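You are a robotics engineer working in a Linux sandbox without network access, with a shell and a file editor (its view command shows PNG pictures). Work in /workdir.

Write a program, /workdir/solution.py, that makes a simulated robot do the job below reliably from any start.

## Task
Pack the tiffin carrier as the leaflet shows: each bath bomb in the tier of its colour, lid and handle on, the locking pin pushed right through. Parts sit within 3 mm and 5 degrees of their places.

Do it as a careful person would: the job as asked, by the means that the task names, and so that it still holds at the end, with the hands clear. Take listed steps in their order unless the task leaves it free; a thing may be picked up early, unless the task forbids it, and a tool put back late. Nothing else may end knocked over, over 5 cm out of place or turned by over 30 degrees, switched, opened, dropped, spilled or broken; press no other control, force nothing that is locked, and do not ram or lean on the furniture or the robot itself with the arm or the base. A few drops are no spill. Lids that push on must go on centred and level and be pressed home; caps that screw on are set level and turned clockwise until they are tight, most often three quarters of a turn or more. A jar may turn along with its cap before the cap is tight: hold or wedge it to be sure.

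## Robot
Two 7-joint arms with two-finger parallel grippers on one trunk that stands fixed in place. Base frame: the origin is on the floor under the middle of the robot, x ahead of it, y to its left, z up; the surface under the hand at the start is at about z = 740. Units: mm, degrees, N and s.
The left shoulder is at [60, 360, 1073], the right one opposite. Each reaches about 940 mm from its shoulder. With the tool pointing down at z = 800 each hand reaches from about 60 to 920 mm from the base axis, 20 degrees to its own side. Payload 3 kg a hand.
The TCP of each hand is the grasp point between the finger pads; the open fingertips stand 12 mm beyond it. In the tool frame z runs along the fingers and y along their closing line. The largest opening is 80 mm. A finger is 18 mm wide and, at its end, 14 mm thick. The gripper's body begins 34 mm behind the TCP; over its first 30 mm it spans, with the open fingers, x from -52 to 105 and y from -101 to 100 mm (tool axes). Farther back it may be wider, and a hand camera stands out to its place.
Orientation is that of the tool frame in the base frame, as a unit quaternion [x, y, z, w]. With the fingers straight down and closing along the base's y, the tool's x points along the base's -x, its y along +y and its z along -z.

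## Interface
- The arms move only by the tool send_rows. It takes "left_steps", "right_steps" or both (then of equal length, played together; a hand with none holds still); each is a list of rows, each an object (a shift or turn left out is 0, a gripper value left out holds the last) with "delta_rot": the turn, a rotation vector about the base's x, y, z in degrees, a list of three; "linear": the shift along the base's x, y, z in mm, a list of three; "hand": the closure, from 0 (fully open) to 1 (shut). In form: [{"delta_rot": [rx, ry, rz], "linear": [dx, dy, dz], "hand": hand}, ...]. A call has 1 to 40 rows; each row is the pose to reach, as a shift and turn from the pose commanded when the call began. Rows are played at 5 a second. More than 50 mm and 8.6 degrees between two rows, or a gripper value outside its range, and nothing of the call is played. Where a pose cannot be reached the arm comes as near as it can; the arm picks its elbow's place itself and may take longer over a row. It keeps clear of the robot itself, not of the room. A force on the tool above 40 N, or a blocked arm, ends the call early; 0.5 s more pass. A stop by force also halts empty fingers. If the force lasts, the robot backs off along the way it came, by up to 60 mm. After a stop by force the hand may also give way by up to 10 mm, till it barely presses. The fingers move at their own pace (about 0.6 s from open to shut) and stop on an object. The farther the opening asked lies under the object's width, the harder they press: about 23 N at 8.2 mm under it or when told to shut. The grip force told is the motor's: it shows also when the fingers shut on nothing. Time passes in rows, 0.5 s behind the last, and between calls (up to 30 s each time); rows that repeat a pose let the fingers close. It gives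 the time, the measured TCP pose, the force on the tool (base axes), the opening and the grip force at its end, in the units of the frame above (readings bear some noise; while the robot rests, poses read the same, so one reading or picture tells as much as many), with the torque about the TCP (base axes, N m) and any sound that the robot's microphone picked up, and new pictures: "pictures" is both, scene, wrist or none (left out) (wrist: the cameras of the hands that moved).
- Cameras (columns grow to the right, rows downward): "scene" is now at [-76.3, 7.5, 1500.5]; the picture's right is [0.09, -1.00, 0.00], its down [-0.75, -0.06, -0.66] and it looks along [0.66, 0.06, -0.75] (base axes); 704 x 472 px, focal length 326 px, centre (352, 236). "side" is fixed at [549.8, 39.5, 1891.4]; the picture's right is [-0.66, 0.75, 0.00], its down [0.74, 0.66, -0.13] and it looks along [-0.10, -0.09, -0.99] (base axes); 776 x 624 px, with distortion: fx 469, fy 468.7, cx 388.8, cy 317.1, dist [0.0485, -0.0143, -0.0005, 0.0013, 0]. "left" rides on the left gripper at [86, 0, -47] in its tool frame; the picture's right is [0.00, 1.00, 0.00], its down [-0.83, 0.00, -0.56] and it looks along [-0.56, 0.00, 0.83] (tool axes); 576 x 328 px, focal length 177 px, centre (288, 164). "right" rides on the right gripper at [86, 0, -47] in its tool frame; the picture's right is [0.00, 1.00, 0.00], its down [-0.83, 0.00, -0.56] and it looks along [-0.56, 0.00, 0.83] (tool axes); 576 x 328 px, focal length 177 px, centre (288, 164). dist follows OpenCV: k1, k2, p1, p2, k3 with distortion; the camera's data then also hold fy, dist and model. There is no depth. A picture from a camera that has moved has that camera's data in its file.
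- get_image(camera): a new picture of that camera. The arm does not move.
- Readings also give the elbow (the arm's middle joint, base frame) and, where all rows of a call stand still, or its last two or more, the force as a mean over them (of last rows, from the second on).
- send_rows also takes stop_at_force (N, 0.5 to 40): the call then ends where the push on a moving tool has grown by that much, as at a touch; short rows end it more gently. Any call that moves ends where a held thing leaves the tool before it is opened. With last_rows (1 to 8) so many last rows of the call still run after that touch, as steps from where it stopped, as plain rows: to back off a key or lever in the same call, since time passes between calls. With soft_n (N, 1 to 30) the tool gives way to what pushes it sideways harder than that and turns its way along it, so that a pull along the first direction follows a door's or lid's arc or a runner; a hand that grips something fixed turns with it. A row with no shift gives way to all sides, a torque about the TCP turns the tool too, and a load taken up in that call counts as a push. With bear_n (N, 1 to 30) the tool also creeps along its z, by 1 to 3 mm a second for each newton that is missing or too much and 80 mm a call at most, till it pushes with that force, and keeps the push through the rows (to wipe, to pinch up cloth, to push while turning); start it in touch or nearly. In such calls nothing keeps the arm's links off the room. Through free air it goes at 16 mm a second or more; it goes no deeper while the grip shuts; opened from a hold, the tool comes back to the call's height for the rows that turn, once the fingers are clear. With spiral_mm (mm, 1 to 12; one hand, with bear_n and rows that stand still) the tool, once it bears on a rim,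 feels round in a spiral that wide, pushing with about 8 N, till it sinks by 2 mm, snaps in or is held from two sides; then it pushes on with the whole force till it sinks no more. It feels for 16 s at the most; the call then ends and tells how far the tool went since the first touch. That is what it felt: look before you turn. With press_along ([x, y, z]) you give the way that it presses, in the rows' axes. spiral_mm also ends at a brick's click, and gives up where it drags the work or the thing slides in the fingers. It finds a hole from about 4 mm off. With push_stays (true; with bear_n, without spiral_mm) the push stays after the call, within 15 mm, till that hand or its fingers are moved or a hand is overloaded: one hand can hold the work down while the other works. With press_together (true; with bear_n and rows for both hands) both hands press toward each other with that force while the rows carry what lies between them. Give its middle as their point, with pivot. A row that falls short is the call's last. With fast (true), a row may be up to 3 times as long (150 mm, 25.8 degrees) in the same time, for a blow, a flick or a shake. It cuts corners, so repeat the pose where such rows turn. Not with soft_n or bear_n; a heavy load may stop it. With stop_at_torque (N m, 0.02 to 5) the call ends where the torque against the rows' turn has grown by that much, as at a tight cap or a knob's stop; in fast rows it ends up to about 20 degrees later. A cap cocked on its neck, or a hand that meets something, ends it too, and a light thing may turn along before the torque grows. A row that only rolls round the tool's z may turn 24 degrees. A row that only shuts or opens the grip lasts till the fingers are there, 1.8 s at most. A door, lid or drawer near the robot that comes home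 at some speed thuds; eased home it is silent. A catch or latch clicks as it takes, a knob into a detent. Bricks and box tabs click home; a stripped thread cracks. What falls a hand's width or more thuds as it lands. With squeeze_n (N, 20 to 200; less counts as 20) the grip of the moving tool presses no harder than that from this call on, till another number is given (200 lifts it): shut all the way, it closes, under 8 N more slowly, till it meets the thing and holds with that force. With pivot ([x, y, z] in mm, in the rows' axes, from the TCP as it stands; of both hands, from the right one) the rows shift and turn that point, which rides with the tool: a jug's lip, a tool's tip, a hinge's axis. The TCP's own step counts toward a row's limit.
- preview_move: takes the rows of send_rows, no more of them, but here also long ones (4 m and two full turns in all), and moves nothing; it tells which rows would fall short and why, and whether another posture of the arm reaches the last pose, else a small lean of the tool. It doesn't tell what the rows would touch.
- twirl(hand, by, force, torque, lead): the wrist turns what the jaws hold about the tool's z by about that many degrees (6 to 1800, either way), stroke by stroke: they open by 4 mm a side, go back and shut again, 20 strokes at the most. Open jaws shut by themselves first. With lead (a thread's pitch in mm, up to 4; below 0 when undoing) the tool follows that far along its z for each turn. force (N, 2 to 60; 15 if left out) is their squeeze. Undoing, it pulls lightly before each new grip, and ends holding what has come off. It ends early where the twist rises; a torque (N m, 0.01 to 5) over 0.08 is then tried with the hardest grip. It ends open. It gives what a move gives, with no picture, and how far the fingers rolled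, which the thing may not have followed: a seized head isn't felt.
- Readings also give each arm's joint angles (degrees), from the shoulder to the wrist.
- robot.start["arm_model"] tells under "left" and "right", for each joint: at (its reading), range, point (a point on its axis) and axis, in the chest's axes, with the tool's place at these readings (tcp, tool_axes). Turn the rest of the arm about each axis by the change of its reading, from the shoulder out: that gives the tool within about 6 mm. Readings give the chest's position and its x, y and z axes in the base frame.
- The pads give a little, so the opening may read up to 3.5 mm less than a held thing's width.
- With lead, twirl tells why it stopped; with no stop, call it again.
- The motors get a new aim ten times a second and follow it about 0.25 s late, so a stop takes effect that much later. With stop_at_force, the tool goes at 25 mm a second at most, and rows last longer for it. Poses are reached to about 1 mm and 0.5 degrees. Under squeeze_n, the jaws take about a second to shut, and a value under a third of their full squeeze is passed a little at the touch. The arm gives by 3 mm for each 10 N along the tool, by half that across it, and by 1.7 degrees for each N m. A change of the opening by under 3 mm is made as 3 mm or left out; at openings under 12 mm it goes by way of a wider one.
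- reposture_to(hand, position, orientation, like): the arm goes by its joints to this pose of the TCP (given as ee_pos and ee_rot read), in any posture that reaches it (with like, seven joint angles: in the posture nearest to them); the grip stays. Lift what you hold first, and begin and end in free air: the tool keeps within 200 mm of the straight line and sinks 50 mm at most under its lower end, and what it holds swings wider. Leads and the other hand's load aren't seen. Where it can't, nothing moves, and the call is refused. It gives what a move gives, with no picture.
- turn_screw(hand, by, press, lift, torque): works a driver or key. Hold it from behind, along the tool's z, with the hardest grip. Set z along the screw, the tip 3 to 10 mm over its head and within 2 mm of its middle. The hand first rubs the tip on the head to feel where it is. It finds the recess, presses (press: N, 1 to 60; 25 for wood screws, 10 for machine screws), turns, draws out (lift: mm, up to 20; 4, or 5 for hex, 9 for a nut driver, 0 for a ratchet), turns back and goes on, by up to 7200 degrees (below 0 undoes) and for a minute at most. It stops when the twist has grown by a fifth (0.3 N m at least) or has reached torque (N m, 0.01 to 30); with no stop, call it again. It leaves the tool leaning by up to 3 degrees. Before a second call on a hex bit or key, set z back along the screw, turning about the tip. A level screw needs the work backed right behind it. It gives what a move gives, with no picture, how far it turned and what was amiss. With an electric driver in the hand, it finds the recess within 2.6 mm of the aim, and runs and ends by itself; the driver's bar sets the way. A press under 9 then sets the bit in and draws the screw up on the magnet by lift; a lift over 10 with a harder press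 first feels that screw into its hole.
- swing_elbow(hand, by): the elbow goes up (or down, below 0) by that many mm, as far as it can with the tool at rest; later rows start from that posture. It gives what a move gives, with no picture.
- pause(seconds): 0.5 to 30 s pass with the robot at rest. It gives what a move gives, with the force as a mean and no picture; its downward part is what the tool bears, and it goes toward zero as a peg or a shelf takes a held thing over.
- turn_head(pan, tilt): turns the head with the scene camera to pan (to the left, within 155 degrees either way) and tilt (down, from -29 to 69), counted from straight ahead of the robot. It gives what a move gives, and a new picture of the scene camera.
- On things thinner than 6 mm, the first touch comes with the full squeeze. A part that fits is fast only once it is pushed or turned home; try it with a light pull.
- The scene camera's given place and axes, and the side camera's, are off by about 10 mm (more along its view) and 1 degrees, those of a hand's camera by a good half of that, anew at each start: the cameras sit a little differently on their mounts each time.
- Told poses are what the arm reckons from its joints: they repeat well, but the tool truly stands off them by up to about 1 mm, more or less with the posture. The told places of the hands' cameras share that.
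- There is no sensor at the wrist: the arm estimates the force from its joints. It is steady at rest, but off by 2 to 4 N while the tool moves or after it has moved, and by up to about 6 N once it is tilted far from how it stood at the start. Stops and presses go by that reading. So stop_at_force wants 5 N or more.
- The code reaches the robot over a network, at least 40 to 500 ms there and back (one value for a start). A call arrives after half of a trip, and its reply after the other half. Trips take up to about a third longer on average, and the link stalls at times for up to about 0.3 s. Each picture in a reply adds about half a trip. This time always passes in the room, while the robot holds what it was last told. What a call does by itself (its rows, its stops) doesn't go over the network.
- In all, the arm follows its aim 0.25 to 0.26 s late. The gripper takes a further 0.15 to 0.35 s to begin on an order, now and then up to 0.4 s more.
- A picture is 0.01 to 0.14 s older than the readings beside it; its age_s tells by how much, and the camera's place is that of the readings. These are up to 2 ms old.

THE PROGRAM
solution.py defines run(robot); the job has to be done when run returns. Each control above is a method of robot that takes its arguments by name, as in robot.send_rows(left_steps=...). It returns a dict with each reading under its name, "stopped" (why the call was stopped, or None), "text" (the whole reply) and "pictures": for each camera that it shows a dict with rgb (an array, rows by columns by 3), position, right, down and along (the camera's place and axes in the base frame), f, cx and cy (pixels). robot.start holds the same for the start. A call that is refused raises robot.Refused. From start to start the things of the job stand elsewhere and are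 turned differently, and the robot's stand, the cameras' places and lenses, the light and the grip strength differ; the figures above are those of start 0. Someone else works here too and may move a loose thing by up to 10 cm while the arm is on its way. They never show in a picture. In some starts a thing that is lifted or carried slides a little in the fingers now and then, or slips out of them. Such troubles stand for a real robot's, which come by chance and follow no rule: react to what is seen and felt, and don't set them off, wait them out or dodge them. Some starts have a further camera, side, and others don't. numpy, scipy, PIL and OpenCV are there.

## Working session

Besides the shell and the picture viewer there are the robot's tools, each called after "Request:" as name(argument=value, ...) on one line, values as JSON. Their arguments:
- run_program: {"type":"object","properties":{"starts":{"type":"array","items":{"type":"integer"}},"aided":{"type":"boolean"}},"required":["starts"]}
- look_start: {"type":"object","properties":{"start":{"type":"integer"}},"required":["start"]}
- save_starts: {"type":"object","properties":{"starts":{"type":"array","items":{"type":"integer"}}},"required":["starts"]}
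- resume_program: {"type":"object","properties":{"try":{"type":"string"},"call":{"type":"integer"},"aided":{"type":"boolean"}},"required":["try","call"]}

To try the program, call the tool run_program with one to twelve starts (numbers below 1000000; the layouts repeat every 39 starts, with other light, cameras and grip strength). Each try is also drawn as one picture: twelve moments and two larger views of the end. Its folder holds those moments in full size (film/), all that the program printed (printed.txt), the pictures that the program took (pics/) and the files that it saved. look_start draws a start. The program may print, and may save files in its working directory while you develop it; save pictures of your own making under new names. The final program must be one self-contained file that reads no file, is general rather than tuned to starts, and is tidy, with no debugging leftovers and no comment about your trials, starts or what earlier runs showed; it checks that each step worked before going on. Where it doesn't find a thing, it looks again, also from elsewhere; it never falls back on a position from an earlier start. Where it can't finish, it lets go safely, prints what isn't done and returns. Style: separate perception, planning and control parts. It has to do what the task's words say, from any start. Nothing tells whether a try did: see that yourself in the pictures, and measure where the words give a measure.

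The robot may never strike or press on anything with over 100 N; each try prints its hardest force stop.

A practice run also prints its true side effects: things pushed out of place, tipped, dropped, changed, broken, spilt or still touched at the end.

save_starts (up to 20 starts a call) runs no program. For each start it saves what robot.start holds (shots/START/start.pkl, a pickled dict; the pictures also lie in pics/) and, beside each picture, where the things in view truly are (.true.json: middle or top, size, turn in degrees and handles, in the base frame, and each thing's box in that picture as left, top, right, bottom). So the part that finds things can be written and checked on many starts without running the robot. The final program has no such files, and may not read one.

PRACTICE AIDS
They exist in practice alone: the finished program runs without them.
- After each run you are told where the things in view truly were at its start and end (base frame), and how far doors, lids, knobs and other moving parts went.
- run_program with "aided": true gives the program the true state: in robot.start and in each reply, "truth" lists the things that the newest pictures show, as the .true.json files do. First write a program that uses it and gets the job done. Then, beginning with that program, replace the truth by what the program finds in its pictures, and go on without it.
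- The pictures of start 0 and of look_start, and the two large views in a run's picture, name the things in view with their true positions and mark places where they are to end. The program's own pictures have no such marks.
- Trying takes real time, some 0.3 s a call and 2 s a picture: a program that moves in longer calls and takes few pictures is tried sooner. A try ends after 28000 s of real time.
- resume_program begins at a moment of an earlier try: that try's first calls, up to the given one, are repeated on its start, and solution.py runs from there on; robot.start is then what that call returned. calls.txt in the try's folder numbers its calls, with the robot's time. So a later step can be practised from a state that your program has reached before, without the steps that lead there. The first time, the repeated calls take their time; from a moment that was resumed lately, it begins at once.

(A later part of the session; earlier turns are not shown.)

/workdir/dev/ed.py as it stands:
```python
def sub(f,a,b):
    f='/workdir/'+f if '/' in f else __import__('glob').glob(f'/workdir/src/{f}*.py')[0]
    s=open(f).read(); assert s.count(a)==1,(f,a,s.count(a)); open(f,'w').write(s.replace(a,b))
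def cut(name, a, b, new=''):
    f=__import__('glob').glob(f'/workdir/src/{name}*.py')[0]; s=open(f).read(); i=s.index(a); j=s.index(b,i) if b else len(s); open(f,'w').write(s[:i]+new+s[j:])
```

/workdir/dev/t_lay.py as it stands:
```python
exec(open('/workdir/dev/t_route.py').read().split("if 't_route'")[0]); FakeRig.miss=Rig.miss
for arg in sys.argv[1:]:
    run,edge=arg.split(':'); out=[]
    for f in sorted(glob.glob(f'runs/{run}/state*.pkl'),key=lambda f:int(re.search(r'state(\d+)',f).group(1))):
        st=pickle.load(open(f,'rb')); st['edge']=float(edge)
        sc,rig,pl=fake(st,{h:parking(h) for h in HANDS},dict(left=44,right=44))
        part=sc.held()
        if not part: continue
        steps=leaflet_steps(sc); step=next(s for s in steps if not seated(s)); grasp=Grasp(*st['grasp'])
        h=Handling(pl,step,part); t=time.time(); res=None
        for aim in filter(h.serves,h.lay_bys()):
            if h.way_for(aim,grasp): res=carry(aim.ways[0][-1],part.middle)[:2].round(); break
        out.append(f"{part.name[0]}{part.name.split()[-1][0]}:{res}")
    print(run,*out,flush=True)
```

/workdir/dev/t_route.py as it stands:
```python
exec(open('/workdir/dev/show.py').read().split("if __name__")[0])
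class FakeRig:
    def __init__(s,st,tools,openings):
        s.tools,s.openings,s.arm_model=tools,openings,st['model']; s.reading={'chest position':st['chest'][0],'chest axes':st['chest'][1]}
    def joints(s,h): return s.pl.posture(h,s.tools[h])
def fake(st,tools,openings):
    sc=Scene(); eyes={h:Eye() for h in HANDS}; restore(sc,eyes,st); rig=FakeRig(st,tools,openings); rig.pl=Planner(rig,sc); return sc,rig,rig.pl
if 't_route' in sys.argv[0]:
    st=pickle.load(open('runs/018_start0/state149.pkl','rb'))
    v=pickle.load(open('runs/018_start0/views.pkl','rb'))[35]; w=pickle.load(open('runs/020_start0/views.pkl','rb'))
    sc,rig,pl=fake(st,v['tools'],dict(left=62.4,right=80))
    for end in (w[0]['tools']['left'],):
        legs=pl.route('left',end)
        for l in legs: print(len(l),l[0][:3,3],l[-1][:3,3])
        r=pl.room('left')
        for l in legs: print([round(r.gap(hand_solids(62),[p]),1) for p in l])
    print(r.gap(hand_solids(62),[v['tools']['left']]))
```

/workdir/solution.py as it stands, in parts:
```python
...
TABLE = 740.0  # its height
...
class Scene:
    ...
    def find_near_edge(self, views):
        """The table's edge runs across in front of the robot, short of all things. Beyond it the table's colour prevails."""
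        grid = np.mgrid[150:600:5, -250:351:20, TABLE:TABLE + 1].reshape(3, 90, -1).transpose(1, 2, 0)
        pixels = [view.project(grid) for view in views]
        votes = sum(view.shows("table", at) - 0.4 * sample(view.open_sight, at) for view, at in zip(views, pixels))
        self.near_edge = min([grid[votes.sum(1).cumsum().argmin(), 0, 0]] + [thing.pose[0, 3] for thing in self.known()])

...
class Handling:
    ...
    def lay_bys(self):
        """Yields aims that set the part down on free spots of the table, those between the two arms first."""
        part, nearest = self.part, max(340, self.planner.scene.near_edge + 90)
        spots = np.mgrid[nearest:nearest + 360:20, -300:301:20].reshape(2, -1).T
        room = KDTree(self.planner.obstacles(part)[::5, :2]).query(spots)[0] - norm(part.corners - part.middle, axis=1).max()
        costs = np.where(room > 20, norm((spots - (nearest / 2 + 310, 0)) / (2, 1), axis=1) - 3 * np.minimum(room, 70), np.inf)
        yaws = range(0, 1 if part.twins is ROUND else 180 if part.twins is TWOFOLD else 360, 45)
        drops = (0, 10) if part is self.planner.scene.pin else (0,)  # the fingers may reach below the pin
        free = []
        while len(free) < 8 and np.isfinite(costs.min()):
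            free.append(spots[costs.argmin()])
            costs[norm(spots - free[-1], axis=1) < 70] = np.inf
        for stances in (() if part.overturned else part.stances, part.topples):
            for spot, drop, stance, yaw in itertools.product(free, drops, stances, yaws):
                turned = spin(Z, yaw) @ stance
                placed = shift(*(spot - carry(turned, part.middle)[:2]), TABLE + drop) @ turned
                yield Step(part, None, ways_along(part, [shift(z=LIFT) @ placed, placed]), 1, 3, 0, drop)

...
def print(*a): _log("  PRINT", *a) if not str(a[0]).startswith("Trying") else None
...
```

Request:
run_program(starts=[279,245,247,249,251,252,239,250,253,254], aided=true)

```text
start 279: the program ran to its end; ended at 1006 s after 512 calls; force stops 0; side effects: none; picture: runs/073_start279/film.png
truly, at the start (base frame, mm): tiffin frame middle [741.0, 162.0, 834.0], turned -124.0 degrees; green tier middle [817.0, 505.0, 759.0], turned 84.0 degrees; green bath bomb middle [564.0, 101.0, 751.0], turned -142.0 degrees; yellow tier middle [561.0, 289.0, 759.0], turned -121.0 degrees; yellow bath bomb middle [478.0, -113.0, 751.0], turned -87.0 degrees; pink tier middle [723.0, 354.0, 759.0], turned -62.0 degrees; pink bath bomb middle [487.0, 14.0, 751.0], turned 123.0 degrees; blue tier middle [641.0, 536.0, 759.0], turned -106.0 degrees; blue bath bomb middle [601.0, 7.0, 751.0], turned 53.0 degrees; tiffin lid middle [663.0, -259.0, 755.0], turned -166.0 degrees; tiffin handle middle [788.0, -78.0, 753.0], turned -62.0 degrees; locking pin middle [686.0, -91.0, 763.0], turned -86.0 degrees; handle rest middle [709.0, -86.0, 752.0], turned -86.0 degrees
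truly, at the end (base frame, mm): tiffin frame middle [741.0, 161.0, 834.0], turned -123.0 degrees; green tier middle [741.0, 162.0, 765.0], turned 58.0 degrees; green bath bomb middle [742.0, 162.0, 764.0], turned -143.0 degrees; yellow tier middle [741.0, 161.0, 799.0], turned -123.0 degrees; yellow bath bomb middle [740.0, 161.0, 798.0], turned -72.0 degrees; pink tier middle [741.0, 161.0, 833.0], turned -122.0 degrees; pink bath bomb middle [740.0, 161.0, 832.0], turned 62.0 degrees; blue tier middle [741.0, 161.0, 867.0], turned -123.0 degrees; blue bath bomb middle [742.0, 161.0, 866.0], turned 71.0 degrees; tiffin lid middle [741.0, 161.0, 895.0], turned -131.0 degrees; tiffin handle middle [741.0, 162.0, 942.0], turned -123.0 degrees; locking pin middle [740.0, 158.0, 916.0], turned -123.0 degrees
calls 512 pics 156 undone [] troubles ['87:green bomb stayed in fingers', '387:handle has left fingers', '416:handle has left fingers'] moves ['424:handle:8']

start 245: the program ran to its end; ended at 864 s after 466 calls; force stops 0; side effects: none; picture: runs/073_start245/film.png
truly, at the start (base frame, mm): tiffin frame middle [354.0, 79.0, 834.0], turned 15.0 degrees; green tier middle [621.0, 341.0, 759.0], turned 86.0 degrees; green bath bomb middle [378.0, -27.0, 751.0], turned -36.0 degrees; yellow tier middle [361.0, 238.0, 759.0], turned -26.0 degrees; yellow bath bomb middle [300.0, -219.0, 751.0], turned -148.0 degrees; pink tier middle [564.0, 96.0, 759.0], turned -59.0 degrees; pink bath bomb middle [291.0, -105.0, 751.0], turned 136.0 degrees; blue tier middle [394.0, 387.0, 759.0], turned -72.0 degrees; blue bath bomb middle [468.0, -43.0, 751.0], turned 13.0 degrees; tiffin lid middle [412.0, -187.0, 755.0], turned -109.0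 degrees; tiffin handle middle [604.0, -81.0, 782.0], turned -115.0 degrees; locking pin middle [533.0, -102.0, 763.0], turned -87.0 degrees; handle rest middle [556.0, -97.0, 752.0], turned -87.0 degrees; leaflet middle [754.0, 23.0, 873.0], turned -89.0 degrees
truly, at the end (base frame, mm): tiffin frame middle [353.0, 80.0, 834.0], turned 13.0 degrees; green tier middle [353.0, 81.0, 765.0], turned 13.0 degrees; green bath bomb middle [354.0, 81.0, 764.0], turned -125.0 degrees; yellow tier middle [353.0, 81.0, 799.0], turned 13.0 degrees; yellow bath bomb middle [353.0, 80.0, 798.0], turned 130.0 degrees; pink tier middle [354.0, 81.0, 833.0], turned 13.0 degrees; pink bath bomb middle [353.0, 81.0, 832.0], turned 120.0 degrees; blue tier middle [354.0, 80.0, 867.0], turned -168.0 degrees; blue bath bomb middle [353.0, 81.0, 866.0], turned -132.0 degrees; tiffin lid middle [354.0, 80.0, 895.0], turned -84.0 degrees; tiffin handle middle [353.0, 81.0, 942.0], turned -167.0 degrees; locking pin middle [357.0, 82.0, 916.0], turned 13.0 degrees
calls 466 pics 146 undone [] troubles ["65:green bomb isn't where it was", "384:handle isn't over its place"] moves ['45:green bath bomb:64']

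start 247: the program ran to its end; ended at 858 s after 431 calls; force stops 0; side effects: none; picture: runs/073_start247/film.png
truly, at the start (base frame, mm): tiffin frame middle [489.0, 119.0, 834.0], turned -85.0 degrees; green tier middle [545.0, 371.0, 759.0], turned 145.0 degrees; green bath bomb middle [401.0, -34.0, 751.0], turned 167.0 degrees; yellow tier middle [357.0, 86.0, 759.0], turned 105.0 degrees; yellow bath bomb middle [333.0, -112.0, 751.0], turned -86.0 degrees; pink tier middle [616.0, 88.0, 759.0], turned 93.0 degrees; pink bath bomb middle [431.0, -165.0, 751.0], turned -135.0 degrees; blue tier middle [383.0, 272.0, 759.0], turned 101.0 degrees; blue bath bomb middle [492.0, 1.0, 751.0], turned 87.0 degrees; tiffin lid middle [504.0, -312.0, 755.0], turned -94.0 degrees; tiffin handle middle [635.0, -170.0, 778.0], turned 81.0 degrees; locking pin middle [525.0, -164.0, 763.0], turned -103.0 degrees; handle rest middle [548.0, -165.0, 752.0], turned -103.0 degrees; leaflet middle [870.0, 25.0, 873.0], turned -89.0 degrees
truly, at the end (base frame, mm): tiffin frame middle [489.0, 119.0, 834.0], turned -85.0 degrees; green tier middle [488.0, 119.0, 765.0], turned 95.0 degrees; green bath bomb middle [489.0, 117.0, 764.0], turned 157.0 degrees; yellow tier middle [489.0, 119.0, 799.0], turned 95.0 degrees; yellow bath bomb middle [489.0, 119.0, 798.0], turned -118.0 degrees; pink tier middle [489.0, 119.0, 833.0], turned 95.0 degrees; pink bath bomb middle [489.0, 120.0, 832.0], turned 154.0 degrees; blue tier middle [489.0, 119.0, 867.0], turned 96.0 degrees; blue bath bomb middle [489.0, 119.0, 866.0], turned 95.0 degrees; tiffin lid middle [489.0, 119.0, 895.0], turned -87.0 degrees; tiffin handle middle [489.0, 120.0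, 942.0], turned 95.0 degrees; locking pin middle [489.0, 116.0, 916.0], turned -85.0 degrees
calls 431 pics 136 undone [] troubles ["61:green bomb isn't where it was", '285:blue bomb stayed in fingers'] moves ['37:green bath bomb:84']

start 249: the program ran to its end; ended at 916 s after 487 calls; force stops 0; side effects: none; picture: runs/073_start249/film.png
truly, at the start (base frame, mm): tiffin frame middle [402.0, -51.0, 834.0], turned -87.0 degrees; green tier middle [541.0, 265.0, 759.0], turned 122.0 degrees; green bath bomb middle [287.0, -116.0, 751.0], turned 41.0 degrees; yellow tier middle [334.0, 82.0, 759.0], turned -105.0 degrees; yellow bath bomb middle [270.0, -202.0, 751.0], turned 9.0 degrees; pink tier middle [611.0, 68.0, 759.0], turned 81.0 degrees; pink bath bomb middle [382.0, -165.0, 751.0], turned -148.0 degrees; blue tier middle [351.0, 277.0, 759.0], turned -92.0 degrees; blue bath bomb middle [507.0, -43.0, 751.0], turned -4.0 degrees; tiffin lid middle [519.0, -361.0, 755.0], turned 128.0 degrees; tiffin handle middle [621.0, -210.0, 778.0], turned -134.0 degrees; locking pin middle [585.0, -90.0, 763.0], turned -95.0 degrees; handle rest middle [608.0, -88.0, 752.0], turned -95.0 degrees; leaflet middle [827.0, 11.0, 873.0], turned -90.0 degrees
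truly, at the end (base frame, mm): tiffin frame middle [403.0, -51.0, 834.0], turned -88.0 degrees; green tier middle [404.0, -50.0, 765.0], turned 92.0 degrees; green bath bomb middle [403.0, -50.0, 764.0], turned 10.0 degrees; yellow tier middle [404.0, -51.0, 799.0], turned -88.0 degrees; yellow bath bomb middle [403.0, -51.0, 798.0], turned 44.0 degrees; pink tier middle [403.0, -51.0, 833.0], turned 92.0 degrees; pink bath bomb middle [403.0, -52.0, 832.0], turned -146.0 degrees; blue tier middle [403.0, -51.0, 867.0], turned -88.0 degrees; blue bath bomb middle [403.0, -50.0, 866.0], turned -8.0 degrees; tiffin lid middle [403.0, -51.0, 895.0], turned 139.0 degrees; tiffin handle middle [403.0, -50.0, 942.0], turned -88.0 degrees; locking pin middle [402.0, -54.0, 916.0], turned -88.0 degrees
calls 487 pics 151 undone [] troubles ['295:blue bomb stayed in fingers'] moves []

start 251: the program ran to its end; ended at 946 s after 442 calls; force stops 0; side effects: none; picture: runs/073_start251/film.png
truly, at the start (base frame, mm): tiffin frame middle [490.0, 141.0, 834.0], turned -1.0 degrees; green tier middle [614.0, 413.0, 759.0], turned 136.0 degrees; green bath bomb middle [366.0, -14.0, 751.0], turned -70.0 degrees; yellow tier middle [370.0, 284.0, 759.0], turned -47.0 degrees; yellow bath bomb middle [457.0, -225.0, 751.0], turned 158.0 degrees; pink tier middle [636.0, 110.0, 759.0], turned 39.0 degrees; pink bath bomb middle [393.0, -129.0, 751.0], turned -84.0 degrees; blue tier middle [383.0, 423.0, 759.0], turned -8.0 degrees; blue bath bomb middle [485.0, -1.0, 751.0], turned -15.0 degrees; tiffin lid middle [606.0, -227.0, 755.0], turned 72.0 degrees; tiffin handle middle [639.0, -53.0, 786.0], turned -87.0 degrees; locking pin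 middle [597.0, -59.0, 763.0], turned -87.0 degrees; handle rest middle [619.0, -54.0, 752.0], turned -87.0 degrees; leaflet middle [848.0, 87.0, 873.0], turned -84.0 degrees
truly, at the end (base frame, mm): tiffin frame middle [490.0, 141.0, 834.0], turned -1.0 degrees; green tier middle [490.0, 142.0, 765.0], turned -1.0 degrees; green bath bomb middle [489.0, 143.0, 764.0], turned 146.0 degrees; yellow tier middle [491.0, 142.0, 799.0], turned -1.0 degrees; yellow bath bomb middle [489.0, 142.0, 798.0], turned -144.0 degrees; pink tier middle [491.0, 141.0, 833.0], turned -1.0 degrees; pink bath bomb middle [490.0, 142.0, 832.0], turned -64.0 degrees; blue tier middle [490.0, 142.0, 867.0], turned -1.0 degrees; blue bath bomb middle [490.0, 142.0, 866.0], turned 29.0 degrees; tiffin lid middle [489.0, 142.0, 895.0], turned 104.0 degrees; tiffin handle middle [491.0, 141.0, 942.0], turned -1.0 degrees; locking pin middle [487.0, 141.0, 916.0], turned 179.0 degrees
calls 442 pics 142 undone [] troubles ["119:yellow bomb isn't where it was"] moves ['119:yellow bath bomb:96']

start 252: the program ran to its end; ended at 923 s after 498 calls; force stops 0; side effects: none; picture: runs/073_start252/film.png
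truly, at the start (base frame, mm): tiffin frame middle [297.0, 216.0, 834.0], turned -84.0 degrees; green tier middle [649.0, 487.0, 759.0], turned -67.0 degrees; green bath bomb middle [305.0, 40.0, 751.0], turned 115.0 degrees; yellow tier middle [436.0, 283.0, 759.0], turned 143.0 degrees; yellow bath bomb middle [295.0, -107.0, 751.0], turned 72.0 degrees; pink tier middle [592.0, 201.0, 759.0], turned -148.0 degrees; pink bath bomb middle [401.0, -47.0, 751.0], turned 69.0 degrees; blue tier middle [499.0, 447.0, 759.0], turned 171.0 degrees; blue bath bomb middle [428.0, 134.0, 751.0], turned -139.0 degrees; tiffin lid middle [449.0, -199.0, 755.0], turned -105.0 degrees; tiffin handle middle [584.0, 0.0, 786.0], turned -128.0 degrees; locking pin middle [547.0, 23.0, 763.0], turned -128.0 degrees; handle rest middle [568.0, 12.0, 752.0], turned -128.0 degrees; leaflet middle [825.0, 205.0, 873.0], turned -90.0 degrees
truly, at the end (base frame, mm): tiffin frame middle [298.0, 216.0, 834.0], turned -83.0 degrees; green tier middle [298.0, 216.0, 765.0], turned -83.0 degrees; green bath bomb middle [298.0, 217.0, 764.0], turned 82.0 degrees; yellow tier middle [298.0, 216.0, 799.0], turned -83.0 degrees; yellow bath bomb middle [298.0, 217.0, 798.0], turned 157.0 degrees; pink tier middle [298.0, 217.0, 833.0], turned -83.0 degrees; pink bath bomb middle [298.0, 218.0, 832.0], turned 167.0 degrees; blue tier middle [298.0, 216.0, 867.0], turned 98.0 degrees; blue bath bomb middle [296.0, 215.0, 866.0], turned -176.0 degrees; tiffin lid middle [298.0, 215.0, 895.0], turned -105.0 degrees; tiffin handle middle [298.0, 217.0, 942.0], turned -82.0 degrees; locking pin middle [298.0, 213.0, 916.0], turned -83.0 degrees
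calls 498 pics 152 undone [] troubles [] moves []

start 239: the program ran to its end; ended at 840 s after 425 calls; force stops 0; side effects: none; picture: runs/073_start239/film.png
truly, at the start (base frame, mm): tiffin frame middle [480.0, 19.0, 834.0], turned -3.0 degrees; green tier middle [596.0, 369.0, 759.0], turned 84.0 degrees; green bath bomb middle [330.0, 28.0, 751.0], turned -179.0 degrees; yellow tier middle [419.0, 145.0, 759.0], turned -98.0 degrees; yellow bath bomb middle [360.0, -296.0, 751.0], turned -70.0 degrees; pink tier middle [592.0, 156.0, 759.0], turned -162.0 degrees; pink bath bomb middle [446.0, -210.0, 751.0], turned 153.0 degrees; blue tier middle [420.0, 287.0, 759.0], turned -114.0 degrees; blue bath bomb middle [518.0, -97.0, 751.0], turned -48.0 degrees; tiffin lid middle [496.0, -331.0, 755.0], turned 176.0 degrees; tiffin handle middle [548.0, -220.0, 778.0], turned 0.0 degrees; locking pin middle [614.0, -140.0, 763.0], turned -62.0 degrees; handle rest middle [633.0, -126.0, 752.0], turned -62.0 degrees; leaflet middle [852.0, 3.0, 873.0], turned -93.0 degrees
truly, at the end (base frame, mm): tiffin frame middle [482.0, 21.0, 834.0], turned -1.0 degrees; green tier middle [482.0, 20.0, 765.0], turned -1.0 degrees; green bath bomb middle [483.0, 21.0, 764.0], turned 118.0 degrees; yellow tier middle [482.0, 21.0, 799.0], turned 179.0 degrees; yellow bath bomb middle [481.0, 21.0, 798.0], turned -145.0 degrees; pink tier middle [482.0, 21.0, 833.0], turned 179.0 degrees; pink bath bomb middle [482.0, 21.0, 832.0], turned 127.0 degrees; blue tier middle [482.0, 20.0, 867.0], turned 179.0 degrees; blue bath bomb middle [482.0, 20.0, 866.0], turned -150.0 degrees; tiffin lid middle [483.0, 21.0, 895.0], turned -134.0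 degrees; tiffin handle middle [483.0, 20.0, 942.0], turned -1.0 degrees; locking pin middle [479.0, 20.0, 916.0], turned 179.0 degrees
calls 425 pics 138 undone [] troubles [] moves []

start 250: the program ran to its end; ended at 843 s after 457 calls; force stops 0; side effects: none; picture: runs/073_start250/film.png
truly, at the start (base frame, mm): tiffin frame middle [548.0, 11.0, 834.0], turned -170.0 degrees; green tier middle [570.0, 367.0, 759.0], turned -103.0 degrees; green bath bomb middle [357.0, -76.0, 751.0], turned -111.0 degrees; yellow tier middle [400.0, 112.0, 759.0], turned -121.0 degrees; yellow bath bomb middle [462.0, -256.0, 751.0], turned -55.0 degrees; pink tier middle [583.0, 146.0, 759.0], turned -118.0 degrees; pink bath bomb middle [335.0, -195.0, 751.0], turned -95.0 degrees; blue tier middle [411.0, 277.0, 759.0], turned -162.0 degrees; blue bath bomb middle [456.0, -103.0, 751.0], turned -63.0 degrees; tiffin lid middle [621.0, -323.0, 755.0], turned -4.0 degrees; tiffin handle middle [651.0, -112.0, 753.0], turned -80.0 degrees; locking pin middle [563.0, -145.0, 763.0], turned -97.0 degrees; leaflet middle [788.0, 104.0, 873.0], turned -90.0 degrees; handle rest middle [587.0, -144.0, 752.0], turned -97.0 degrees
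truly, at the end (base frame, mm): tiffin frame middle [548.0, 11.0, 834.0], turned -170.0 degrees; green tier middle [549.0, 11.0, 765.0], turned -170.0 degrees; green bath bomb middle [550.0, 10.0, 764.0], turned 169.0 degrees; yellow tier middle [549.0, 11.0, 799.0], turned -170.0 degrees; yellow bath bomb middle [549.0, 11.0, 798.0], turned -67.0 degrees; pink tier middle [549.0, 11.0, 833.0], turned -170.0 degrees; pink bath bomb middle [549.0, 11.0, 832.0], turned -117.0 degrees; blue tier middle [549.0, 11.0, 867.0], turned -169.0 degrees; blue bath bomb middle [549.0, 11.0, 866.0], turned -71.0 degrees; tiffin lid middle [549.0, 10.0, 895.0], turned 34.0 degrees; tiffin handle middle [549.0, 11.0, 942.0], turned -169.0 degrees; locking pin middle [544.0, 10.0, 916.0], turned -169.0 degrees
calls 457 pics 142 undone [] troubles ['198:pink bomb stayed in fingers'] moves []

start 253: the program ran to its end; ended at 956 s after 509 calls; force stops 0; side effects: none; picture: runs/073_start253/film.png
truly, at the start (base frame, mm): tiffin frame middle [429.0, -6.0, 834.0], turned 67.0 degrees; green tier middle [487.0, 366.0, 759.0], turned -175.0 degrees; green bath bomb middle [310.0, -12.0, 751.0], turned 34.0 degrees; yellow tier middle [354.0, 222.0, 759.0], turned -57.0 degrees; yellow bath bomb middle [478.0, -180.0, 751.0], turned 20.0 degrees; pink tier middle [506.0, 160.0, 759.0], turned 165.0 degrees; pink bath bomb middle [337.0, -196.0, 751.0], turned -36.0 degrees; blue tier middle [339.0, 450.0, 759.0], turned 116.0 degrees; blue bath bomb middle [389.0, -115.0, 751.0], turned -166.0 degrees; tiffin lid middle [592.0, -221.0, 755.0], turned -106.0 degrees; tiffin handle middle [614.0, -74.0, 786.0], turned -98.0 degrees; locking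 pin middle [571.0, -72.0, 763.0], turned -98.0 degrees; leaflet middle [762.0, 158.0, 873.0], turned -93.0 degrees; handle rest middle [594.0, -71.0, 752.0], turned -98.0 degrees
truly, at the end (base frame, mm): tiffin frame middle [430.0, -6.0, 834.0], turned 68.0 degrees; green tier middle [430.0, -7.0, 765.0], turned 68.0 degrees; green bath bomb middle [430.0, -7.0, 764.0], turned -86.0 degrees; yellow tier middle [430.0, -7.0, 799.0], turned -112.0 degrees; yellow bath bomb middle [430.0, -7.0, 798.0], turned -12.0 degrees; pink tier middle [430.0, -6.0, 833.0], turned 68.0 degrees; pink bath bomb middle [431.0, -6.0, 832.0], turned -115.0 degrees; blue tier middle [430.0, -6.0, 867.0], turned 68.0 degrees; blue bath bomb middle [430.0, -6.0, 866.0], turned -108.0 degrees; tiffin lid middle [429.0, -6.0, 895.0], turned -81.0 degrees; tiffin handle middle [430.0, -6.0, 942.0], turned -112.0 degrees; locking pin middle [429.0, -9.0, 916.0], turned -112.0 degrees
calls 509 pics 155 undone [] troubles ['301:blue tier has left fingers', '318:an earlier step has come undone'] moves ['41:lid:99', '305:blue tier:13']

start 254: the program ran to its end; ended at 908 s after 401 calls; force stops 0; side effects: none; picture: runs/073_start254/film.png
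truly, at the start (base frame, mm): tiffin frame middle [496.0, 18.0, 834.0], turned -89.0 degrees; green tier middle [656.0, 362.0, 759.0], turned 26.0 degrees; green bath bomb middle [385.0, 27.0, 751.0], turned 122.0 degrees; yellow tier middle [379.0, 197.0, 759.0], turned 31.0 degrees; yellow bath bomb middle [431.0, -295.0, 751.0], turned 119.0 degrees; pink tier middle [582.0, 175.0, 759.0], turned -40.0 degrees; pink bath bomb middle [368.0, -105.0, 751.0], turned -28.0 degrees; blue tier middle [398.0, 426.0, 759.0], turned 122.0 degrees; blue bath bomb middle [499.0, -123.0, 751.0], turned -169.0 degrees; tiffin lid middle [577.0, -340.0, 755.0], turned -74.0 degrees; tiffin handle middle [639.0, -133.0, 786.0], turned -88.0 degrees; locking pin middle [596.0, -138.0, 763.0], turned -88.0 degrees; leaflet middle [828.0, 22.0, 873.0], turned -83.0 degrees; handle rest middle [619.0, -133.0, 752.0], turned -88.0 degrees
truly, at the end (base frame, mm): tiffin frame middle [497.0, 18.0, 834.0], turned -88.0 degrees; green tier middle [497.0, 19.0, 765.0], turned -88.0 degrees; green bath bomb middle [496.0, 19.0, 764.0], turned -3.0 degrees; yellow tier middle [498.0, 18.0, 799.0], turned 91.0 degrees; yellow bath bomb middle [498.0, 19.0, 798.0], turned -145.0 degrees; pink tier middle [497.0, 18.0, 833.0], turned -88.0 degrees; pink bath bomb middle [497.0, 18.0, 832.0], turned -34.0 degrees; blue tier middle [497.0, 18.0, 867.0], turned 92.0 degrees; blue bath bomb middle [497.0, 18.0, 866.0], turned 131.0 degrees; tiffin lid middle [498.0, 18.0, 895.0], turned -82.0 degrees; tiffin handle middle [498.0, 19.0, 942.0], turned -88.0 degrees; locking pin middle [498.0, 15.0, 916.0], turned -88.0 degrees
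calls 401 pics 129 undone [] troubles ['233:blue bomb has left fingers'] moves []
```

```bash
cd /workdir && mkdir -p /tmp/src_073 && cp src/* /tmp/src_073/ && cat src/a_geometry.py && sed -n 120,200p src/c_perception.py
```

```text
"""Packs a tiffin carrier with two arms and their hand cameras.

Sections: geometry, models of the parts, perception, planning, control, and the job itself.
Units are mm, degrees and N. A pose is a 4 x 4 matrix.
"""
import itertools
from collections import Counter, namedtuple
from contextlib import suppress
from functools import cached_property, lru_cache, partial

import cv2
import numpy as np
from numpy.linalg import inv, norm
from scipy.ndimage import median_filter
from scipy.spatial import ConvexHull, KDTree
from scipy.spatial.transform import Rotation

# ======================================================================================
# Geometry
# ======================================================================================

X, Y, Z = np.eye(3)


def unit(v):
    v = np.asarray(v, float)
    return v / np.maximum(norm(v, axis=-1, keepdims=True), 1e-12)


def pose(position=(0, 0, 0), rotation=np.eye(3)):
    result = np.eye(4)
    result[:3, :3], result[:3, 3] = rotation, position
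    return result


def shift(x=0.0, y=0.0, z=0.0):
    return pose((x, y, z))


def spin(axis, degrees=1.0):
    return pose(rotation=Rotation.from_rotvec(np.asarray(axis, float) * degrees, degrees=True).as_matrix())


def carry(frame, points):
    return np.asarray(points, float) @ frame[:3, :3].T + frame[:3, 3]


def difference(target, source):
    """The shift and the rotation vector that lead from one pose to another, as six numbers."""
    turn = Rotation.from_matrix(target[:3, :3] @ source[:3, :3].T).as_rotvec(degrees=True)
    return np.r_[target[:3, 3] - source[:3, 3], turn]


def moved(source, step):
    return pose(source[:3, 3] + step[:3], spin(step[3:])[:3, :3] @ source[:3, :3])


def bearing(direction):
    return np.degrees(np.arctan2(direction[1], direction[0]))


def angle_between(a, b):
    return np.degrees(np.arccos(np.clip(unit(a) @ unit(b), -1, 1)))


def wrap(degrees, period=360.0):
    return (degrees + period / 2) % period - period / 2


def leg(start, end, step=35.0, winding=0, via=()):
    """Poses along the straight way, or by way of some points. With winding it turns the long way round the vertical."""
    *_, z, w = Rotation.from_matrix(end[:3, :3] @ start[:3, :3].T).as_quat()
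    yaw = wrap(np.degrees(2 * np.arctan2(z, w)))
    yaw -= 360 * winding * np.sign(yaw)
    lean, corners = difference(spin(Z, -yaw) @ end, start)[3:], np.array([start[:3, 3], *via, end[:3, 3]])
    marks = np.cumsum(np.r_[0, norm(np.diff(corners, axis=0), axis=1)])
    count = int(max(marks[-1] / step, (abs(yaw) + norm(lean)) / 8)) + 1
    t = np.arange(1, count + 1) / count
    turns = Rotation.from_rotvec(np.outer(t, Z * yaw), degrees=True) * Rotation.from_rotvec(np.outer(t, lean), degrees=True)
    positions = np.column_stack([np.interp(t * marks[-1], marks, axis) for axis in corners.T])
    return [pose(position, turn @ start[:3, :3]) for position, turn in zip(positions, turns.as_matrix())]


def within(points, corners, margin):
    """Those of the points, given as three rows, that lie within the margin of the box around the corners."""
    inside = (points > corners.min(0)[:, None] - margin) & (points < corners.max(0)[:, None] + margin)
    return points.compress(inside[0] & inside[1] & inside[2], axis=1)


def box(xs, ys, zs):
    return np.array(list(itertools.product(xs, ys, zs)), float)


def rod(start, end, radius, end_radius=None):
    """The corners of a cylinder or a cone's frustum."""
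    start, end = np.array(start, float), np.array(end, float)
    along = unit(end - start)
    across = unit(np.cross(along, Y if abs(along[1]) < 0.9 else X))
    sides = 48 if radius > 15 else 20
    angles = np.arange(sides)[:, None] * 2 * np.pi / sides
    ring = (np.cos(angles) * across + np.sin(angles) * np.cross(along, across)) * (1 + 3.3 / sides ** 2)
    return np.vstack([start + ring * radius, end + ring * (radius if end_radius is None else end_radius)])


class Solid:
    """A convex body of one material, from which a convex hollow may be taken away."""

    def __init__(self, material, corners, hollow=None):
        self.material = material
        self.hull = ConvexHull(corners)
        self.corners = self.hull.points
        self.planes = np.unique(self.hull.equations.round(5), axis=0)
        self.hollow = None if hollow is None else Solid(material, hollow)
        self.centre = (self.corners.min(0) + self.corners.max(0)) / 2
        self.radius = norm(self.corners - self.centre, axis=1).max()

    def at(self, frame):
        return Solid(self.material, carry(frame, self.corners), self.hollow and carry(frame, self.hollow.corners))

    @cached_property
    def edges(self):
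        """The edges in short pieces: each piece's two ends and the normals of its two faces."""
        hull, found = self.hull, []
        for face, neighbours in enumerate(hull.neighbors):
            for k, other in enumerate(neighbours):
                first, second = hull.equations[face, :3], hull.equations[other, :3]
                if other > face and first @ second < 0.9999:
                    start, end = self.corners[np.delete(hull.simplices[face], k)]
                    stops = np.linspace(start, end, int(norm(end - start) / 15) + 2)
                    found += [[a, b, first, second] for a, b in zip(stops, stops[1:])]
        return np.array(found).transpose(1, 0, 2)

    @cached_property
    def skin(self):
        """Points spread over the convex surface, and the normals there."""
        spacing = 3.0 if self.radius < 120 else 8.0
        points, normals = [], []
        for triangle, plane in zip(self.corners[self.hull.simplices], self.hull.equations):
            n = int(norm(triangle - np.roll(triangle, 1, 0), axis=1).max() / spacing) + 1
            i, j = np.triu_indices(n + 1)
            points.append(np.column_stack([i, j - i, n - j]) @ triangle / n)
            normals.append(np.tile(plane[:3], (len(i), 1)))
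        points, normals = np.vstack(points), np.vstack(normals)
        _, first = np.unique(np.round(points / spacing), axis=0, return_index=True)
        return points[first], normals[first]

    @cached_property
    def surface(self):
        """Points spread over the real surface, the hollow's included."""
        points = np.vstack([self.skin[0], self.corners] + ([self.hollow.skin[0]] if self.hollow else []))
        return points[self.distance(points) < 0.05]

    def distance(self, points):
        """Signed distance to the surface; off the corners it is somewhat too small."""
        outer = (points @ self.planes[:, :3].T + self.planes[:, 3]).max(-1)
        return outer if self.hollow is None else np.maximum(outer, -self.hollow.distance(points))

    def span(self, eye, rays):
        slope = rays @ self.planes[:, :3].T
        reach = -(self.planes[:, :3] @ eye + self.planes[:, 3]) / np.where(slope == 0, 1e-12, slope)
        return np.where(slope < 0, reach, -np.inf).max(1), np.where(slope < 0, np.inf, reach).min(1)

    def first_hit(self, eye, rays):
        """How far each unit ray from the eye runs before it meets the solid."""
        result = np.full(len(rays), np.inf)
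        to_centre = self.centre - eye
        near = np.flatnonzero(to_centre @ to_centre - (rays @ to_centre) ** 2 < self.radius ** 2)
        if len(near):
            enter, leave = self.span(eye, rays[near])
            if self.hollow:
                hollow_enter, hollow_leave = self.hollow.span(eye, rays[near])
                enter = np.where((hollow_enter <= enter) & (enter < hollow_leave), hollow_leave, enter)
            result[near] = np.where((enter < leave) & (enter > 0), enter, np.inf)
        return result

    def outline(self, eye, focal):
        """Points on the contour as the eye sees it, about three pixels apart, with tangents and outward normals."""
        start, end, first, second = self.edges
        sight = eye - start
        seen = ((sight * first).sum(1) > 0) != ((sight * second).sum(1) > 0)
        start, along, outward, sight = start[seen], (end - start)[seen], unit(first + second)[seen], sight[seen]
        pixels = norm(np.cross(along, unit(sight)), axis=1) * focal / norm(sight + along / -2, axis=1)
        counts = np.diff(np.round(np.cumsum(np.r_[0, np.minimum(pixels / 3, 60)]))).astype(int)
        edge = np.repeat(np.arange(len(counts)), counts)
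        fraction = (np.arange(len(edge)) - (np.cumsum(counts) - counts)[edge] + 0.5) / counts[edge]
        return start[edge] + along[edge] * fraction[:, None], unit(along[edge]), outward[edge]


                materials[hits < ranges] = LOOKS_LIKE.get(solid.material, solid.material)
                ranges = np.minimum(ranges, hits)
        return ranges, materials


class Contour:
    """The stretches of a thing's outline that one view should show against some other material."""

    def __init__(self, view, thing, things):
        self.view, self.thing = view, thing
        frame, camera = view.place(thing), view.camera
        pieces = [solid.outline(carry(inv(frame), camera[:3, 3]), view.focal) for solid in thing.solids]
        local, tangents, outward = (np.vstack(part) for part in zip(*pieces))
        owners = np.repeat(np.arange(len(pieces)), [len(piece[0]) for piece in pieces])
        materials = np.array([LOOKS_LIKE.get(solid.material, solid.material) for solid in thing.solids])[owners]
        points = carry(frame, local)
        pixels = view.project(points)
        along = unit(view.project(carry(frame, local + 0.1 * tangents)) - pixels)
        normals = along[:, ::-1] * (1, -1)
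        normals *= np.sign(((view.project(carry(frame, local + 0.1 * outward)) - pixels) * normals).sum(1))[:, None]
        keep = np.flatnonzero(sample(view.open_sight, pixels) > 0.99) if len(pixels) else []
        if len(keep):
            own_range = norm(points[keep] - camera[:3, 3], axis=1)
            probes = np.vstack([pixels[keep] + reach * normals[keep] for reach in (-0.4, 1.0, 2.5)])
            ranges, seen = (v.reshape(3, -1) for v in view.trace(probes, things))
            in_front = ranges < own_range - 4
            visible = (seen[0] == materials[keep]) & ~(in_front[0] & in_front[1])
            keep = keep[visible & (seen[1:] != materials[keep]).all(0) & ~in_front[1:].any(0)]
        self.local, self.normals = local[keep], normals[keep]
        self.materials = np.array([solid.material.replace("yellow", "gloss") for solid in thing.solids])[owners[keep]]

    def __len__(self):
        return len(self.local)

    def contrast(self, pixels, reach):
        """How much more the inner side of each outline point looks like its material than the outer side."""
        result = np.zeros(pixels.shape[:-1], np.float32)
        for name in np.unique(self.materials):
            mine = self.materials == name
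            at, step = pixels[..., mine, :], self.normals[mine] * reach
            result[..., mine] = self.view.shows(name, at - step) - self.view.shows(name, at + step)
        return result

    def measure(self, reach):
        """Looks across the outline for the picture's edge. Gives its offset in pixels, and a weight."""
        pixels = self.view.project(carry(self.view.place(self.thing), self.local))
        steps = np.arange(-reach - 1.5, reach + 1.6, 0.5)
        line = pixels[:, None] + steps[:, None] * self.normals[:, None]
        sideways = self.normals[:, None, ::-1] * (1, -1)
        colours = sum(sample(self.view.rgb, line + k * sideways) for k in (-1, 0, 1)) / 3
        slopes = (colours[:, 4:] + colours[:, 3:-1] - colours[:, 1:-3] - colours[:, :-4]) / 2
        slopes /= colours.mean(1, keepdims=True) + 12
        shade = slopes.mean(-1)
        strength = np.sqrt(((slopes - shade[..., None]) ** 2).sum(-1) + (0.5 * shade) ** 2)
        likeness = self.contrast(line[:, 2:-2].transpose(1, 0, 2), 1.5).T
        left, peak, right = strength[:, :-2], strength[:, 1:-1], strength[:, 2:]
        weights = (peak >= left) * (peak > right) * np.clip(peak / 0.08, 0, 1) * np.clip(likeness[:, 1:-1] * 2, 0, 1)
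        best = (weights * np.sqrt(peak) / (1 + (steps[3:-3] / reach) ** 2)).argmax(1)
        left, peak, right, weights = (v[np.arange(len(best)), best] for v in (left, peak, right, weights))
        fine = np.clip(0.25 * (right - left) / np.maximum(2 * peak - left - right, 1e-6), -0.25, 0.25)
        return steps[3:-3][best] + fine, weights

    def gradients(self):
        """The outline points in the base frame, and the pixels that each moves outward per mm along the base's axes."""
        camera = self.view.camera
        points = carry(self.view.place(self.thing), self.local)
        local = carry(inv(camera), points)
        depth_part = -(self.normals * local[:, :2]).sum(1) / local[:, 2]
        return points, (np.column_stack([self.normals, depth_part]) * self.view.focal / local[:, 2:]) @ camera[:3, :3].T


def levers(points, gradients, frame, origin):
    """Pixels per mm and per degree of a motion about the origin, in the axes of the frame."""
    turning = np.radians(np.cross(points - origin, gradients))
    return np.hstack([gradients @ frame[:3, :3], turning @ frame[:3, :3]])
```

```bash
cd /workdir && cat dev/build.py && python dev/build.py final && awk '{ if (length($0)>m) m=length($0) } END {print m}' solution.py && (python -m pyflakes solution.py 2>&1 | head); python - <<'EOF'
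import ast,re,collections
src=open('/workdir/solution.py').read(); t=ast.parse(src)
names=collections.Counter(re.findall(r'[A-Za-z_]\w*',src))
defs=[n.name for n in ast.walk(t) if isinstance(n,(ast.FunctionDef,ast.ClassDef))]+[x.id for n in t.body if isinstance(n,ast.Assign) for tg in n.targets for x in ast.walk(tg) if isinstance(x,ast.Name)]
defs+=[a.asname or a.name for n in t.body if isinstance(n,(ast.Import,ast.ImportFrom)) for a in n.names]
print([d for d in defs if names[d]<2]); print(len(src.splitlines()), re.findall(r'(?i)truth|debug|trial[^s\[:]|todo|open\(',src))
EOF
```

```text
import sys,glob,base64,pickle
# build.py final | dev [state.pkl] [experiment.py]
s="\n\n\n".join(open(f).read().strip("\n") for f in sorted(glob.glob('/workdir/src/[a-z]_*.py')))+"\n"
if sys.argv[1]=='dev':
    r=''
    for a in sys.argv[2:]:
        if a.endswith('.pkl'): r=base64.b64encode(open(a,'rb').read()).decode()
    s+=f"\nRESUME={r!r}\n"+open('/workdir/dev/tail.py').read()
    for a in sys.argv[2:]:
        if a.endswith('.py'): s+=open(a).read()
compile(s,'solution.py','exec'); open('/workdir/solution.py','w').write(s); print(len(s.splitlines()),'lines')
2039 lines
132
python3.13: No module named pyflakes
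['__repr__', '__len__']
2039 []
```

```bash
cd /workdir && python - <<'EOF'
exec(open('dev/ed.py').read())
sub('c_scene', "TABLE:TABLE + 1].reshape(3, 90, -1).transpose(1, 2, 0)", "TABLE:TABLE + 1][..., 0].transpose(1, 2, 0)")
sub('e_planning', '''        part, nearest = self.part, max(340, self.planner.scene.near_edge + 90)
        spots = np.mgrid[nearest:nearest + 360:20, -300:301:20].reshape(2, -1).T
''', '''        part, front = self.part, max(340, self.planner.scene.near_edge + 90)
        spots, handiest = np.mgrid[front:front + 360:20, -300:301:20].reshape(2, -1).T, ((front + 620) / 2, 0)
''')
sub('e_planning', "norm((spots - (nearest / 2 + 310, 0)) / (2, 1), axis=1)", "norm((spots - handiest) / (2, 1), axis=1)")
EOF
python dev/t_edge.py 073_start279 073_start245 && timeout 200 python dev/t_lay.py 069_start201:415 && python dev/build.py final && cp solution.py /tmp/final_a.py && tail -12 solution.py
```

```text
073_start279 6 12 415.0 head 430 minx 477
073_start245 11 12 220.0 head 210 minx 291
069_start201 gb:[545. 120.] gt:[505. 140.]
2039 lines
                self.park(hand)


def run(robot):
    packer = Packer(robot)
    try:
        packer.work()
    except Exception as error:  # whatever the cause, nothing is to be left hanging in a hand
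        print(f"Giving up: {error}.")
    packer.finish()
    for step in itertools.filterfalse(seated, packer.steps):
        print(f"Not done: the {step.part} isn't in its place.")
```

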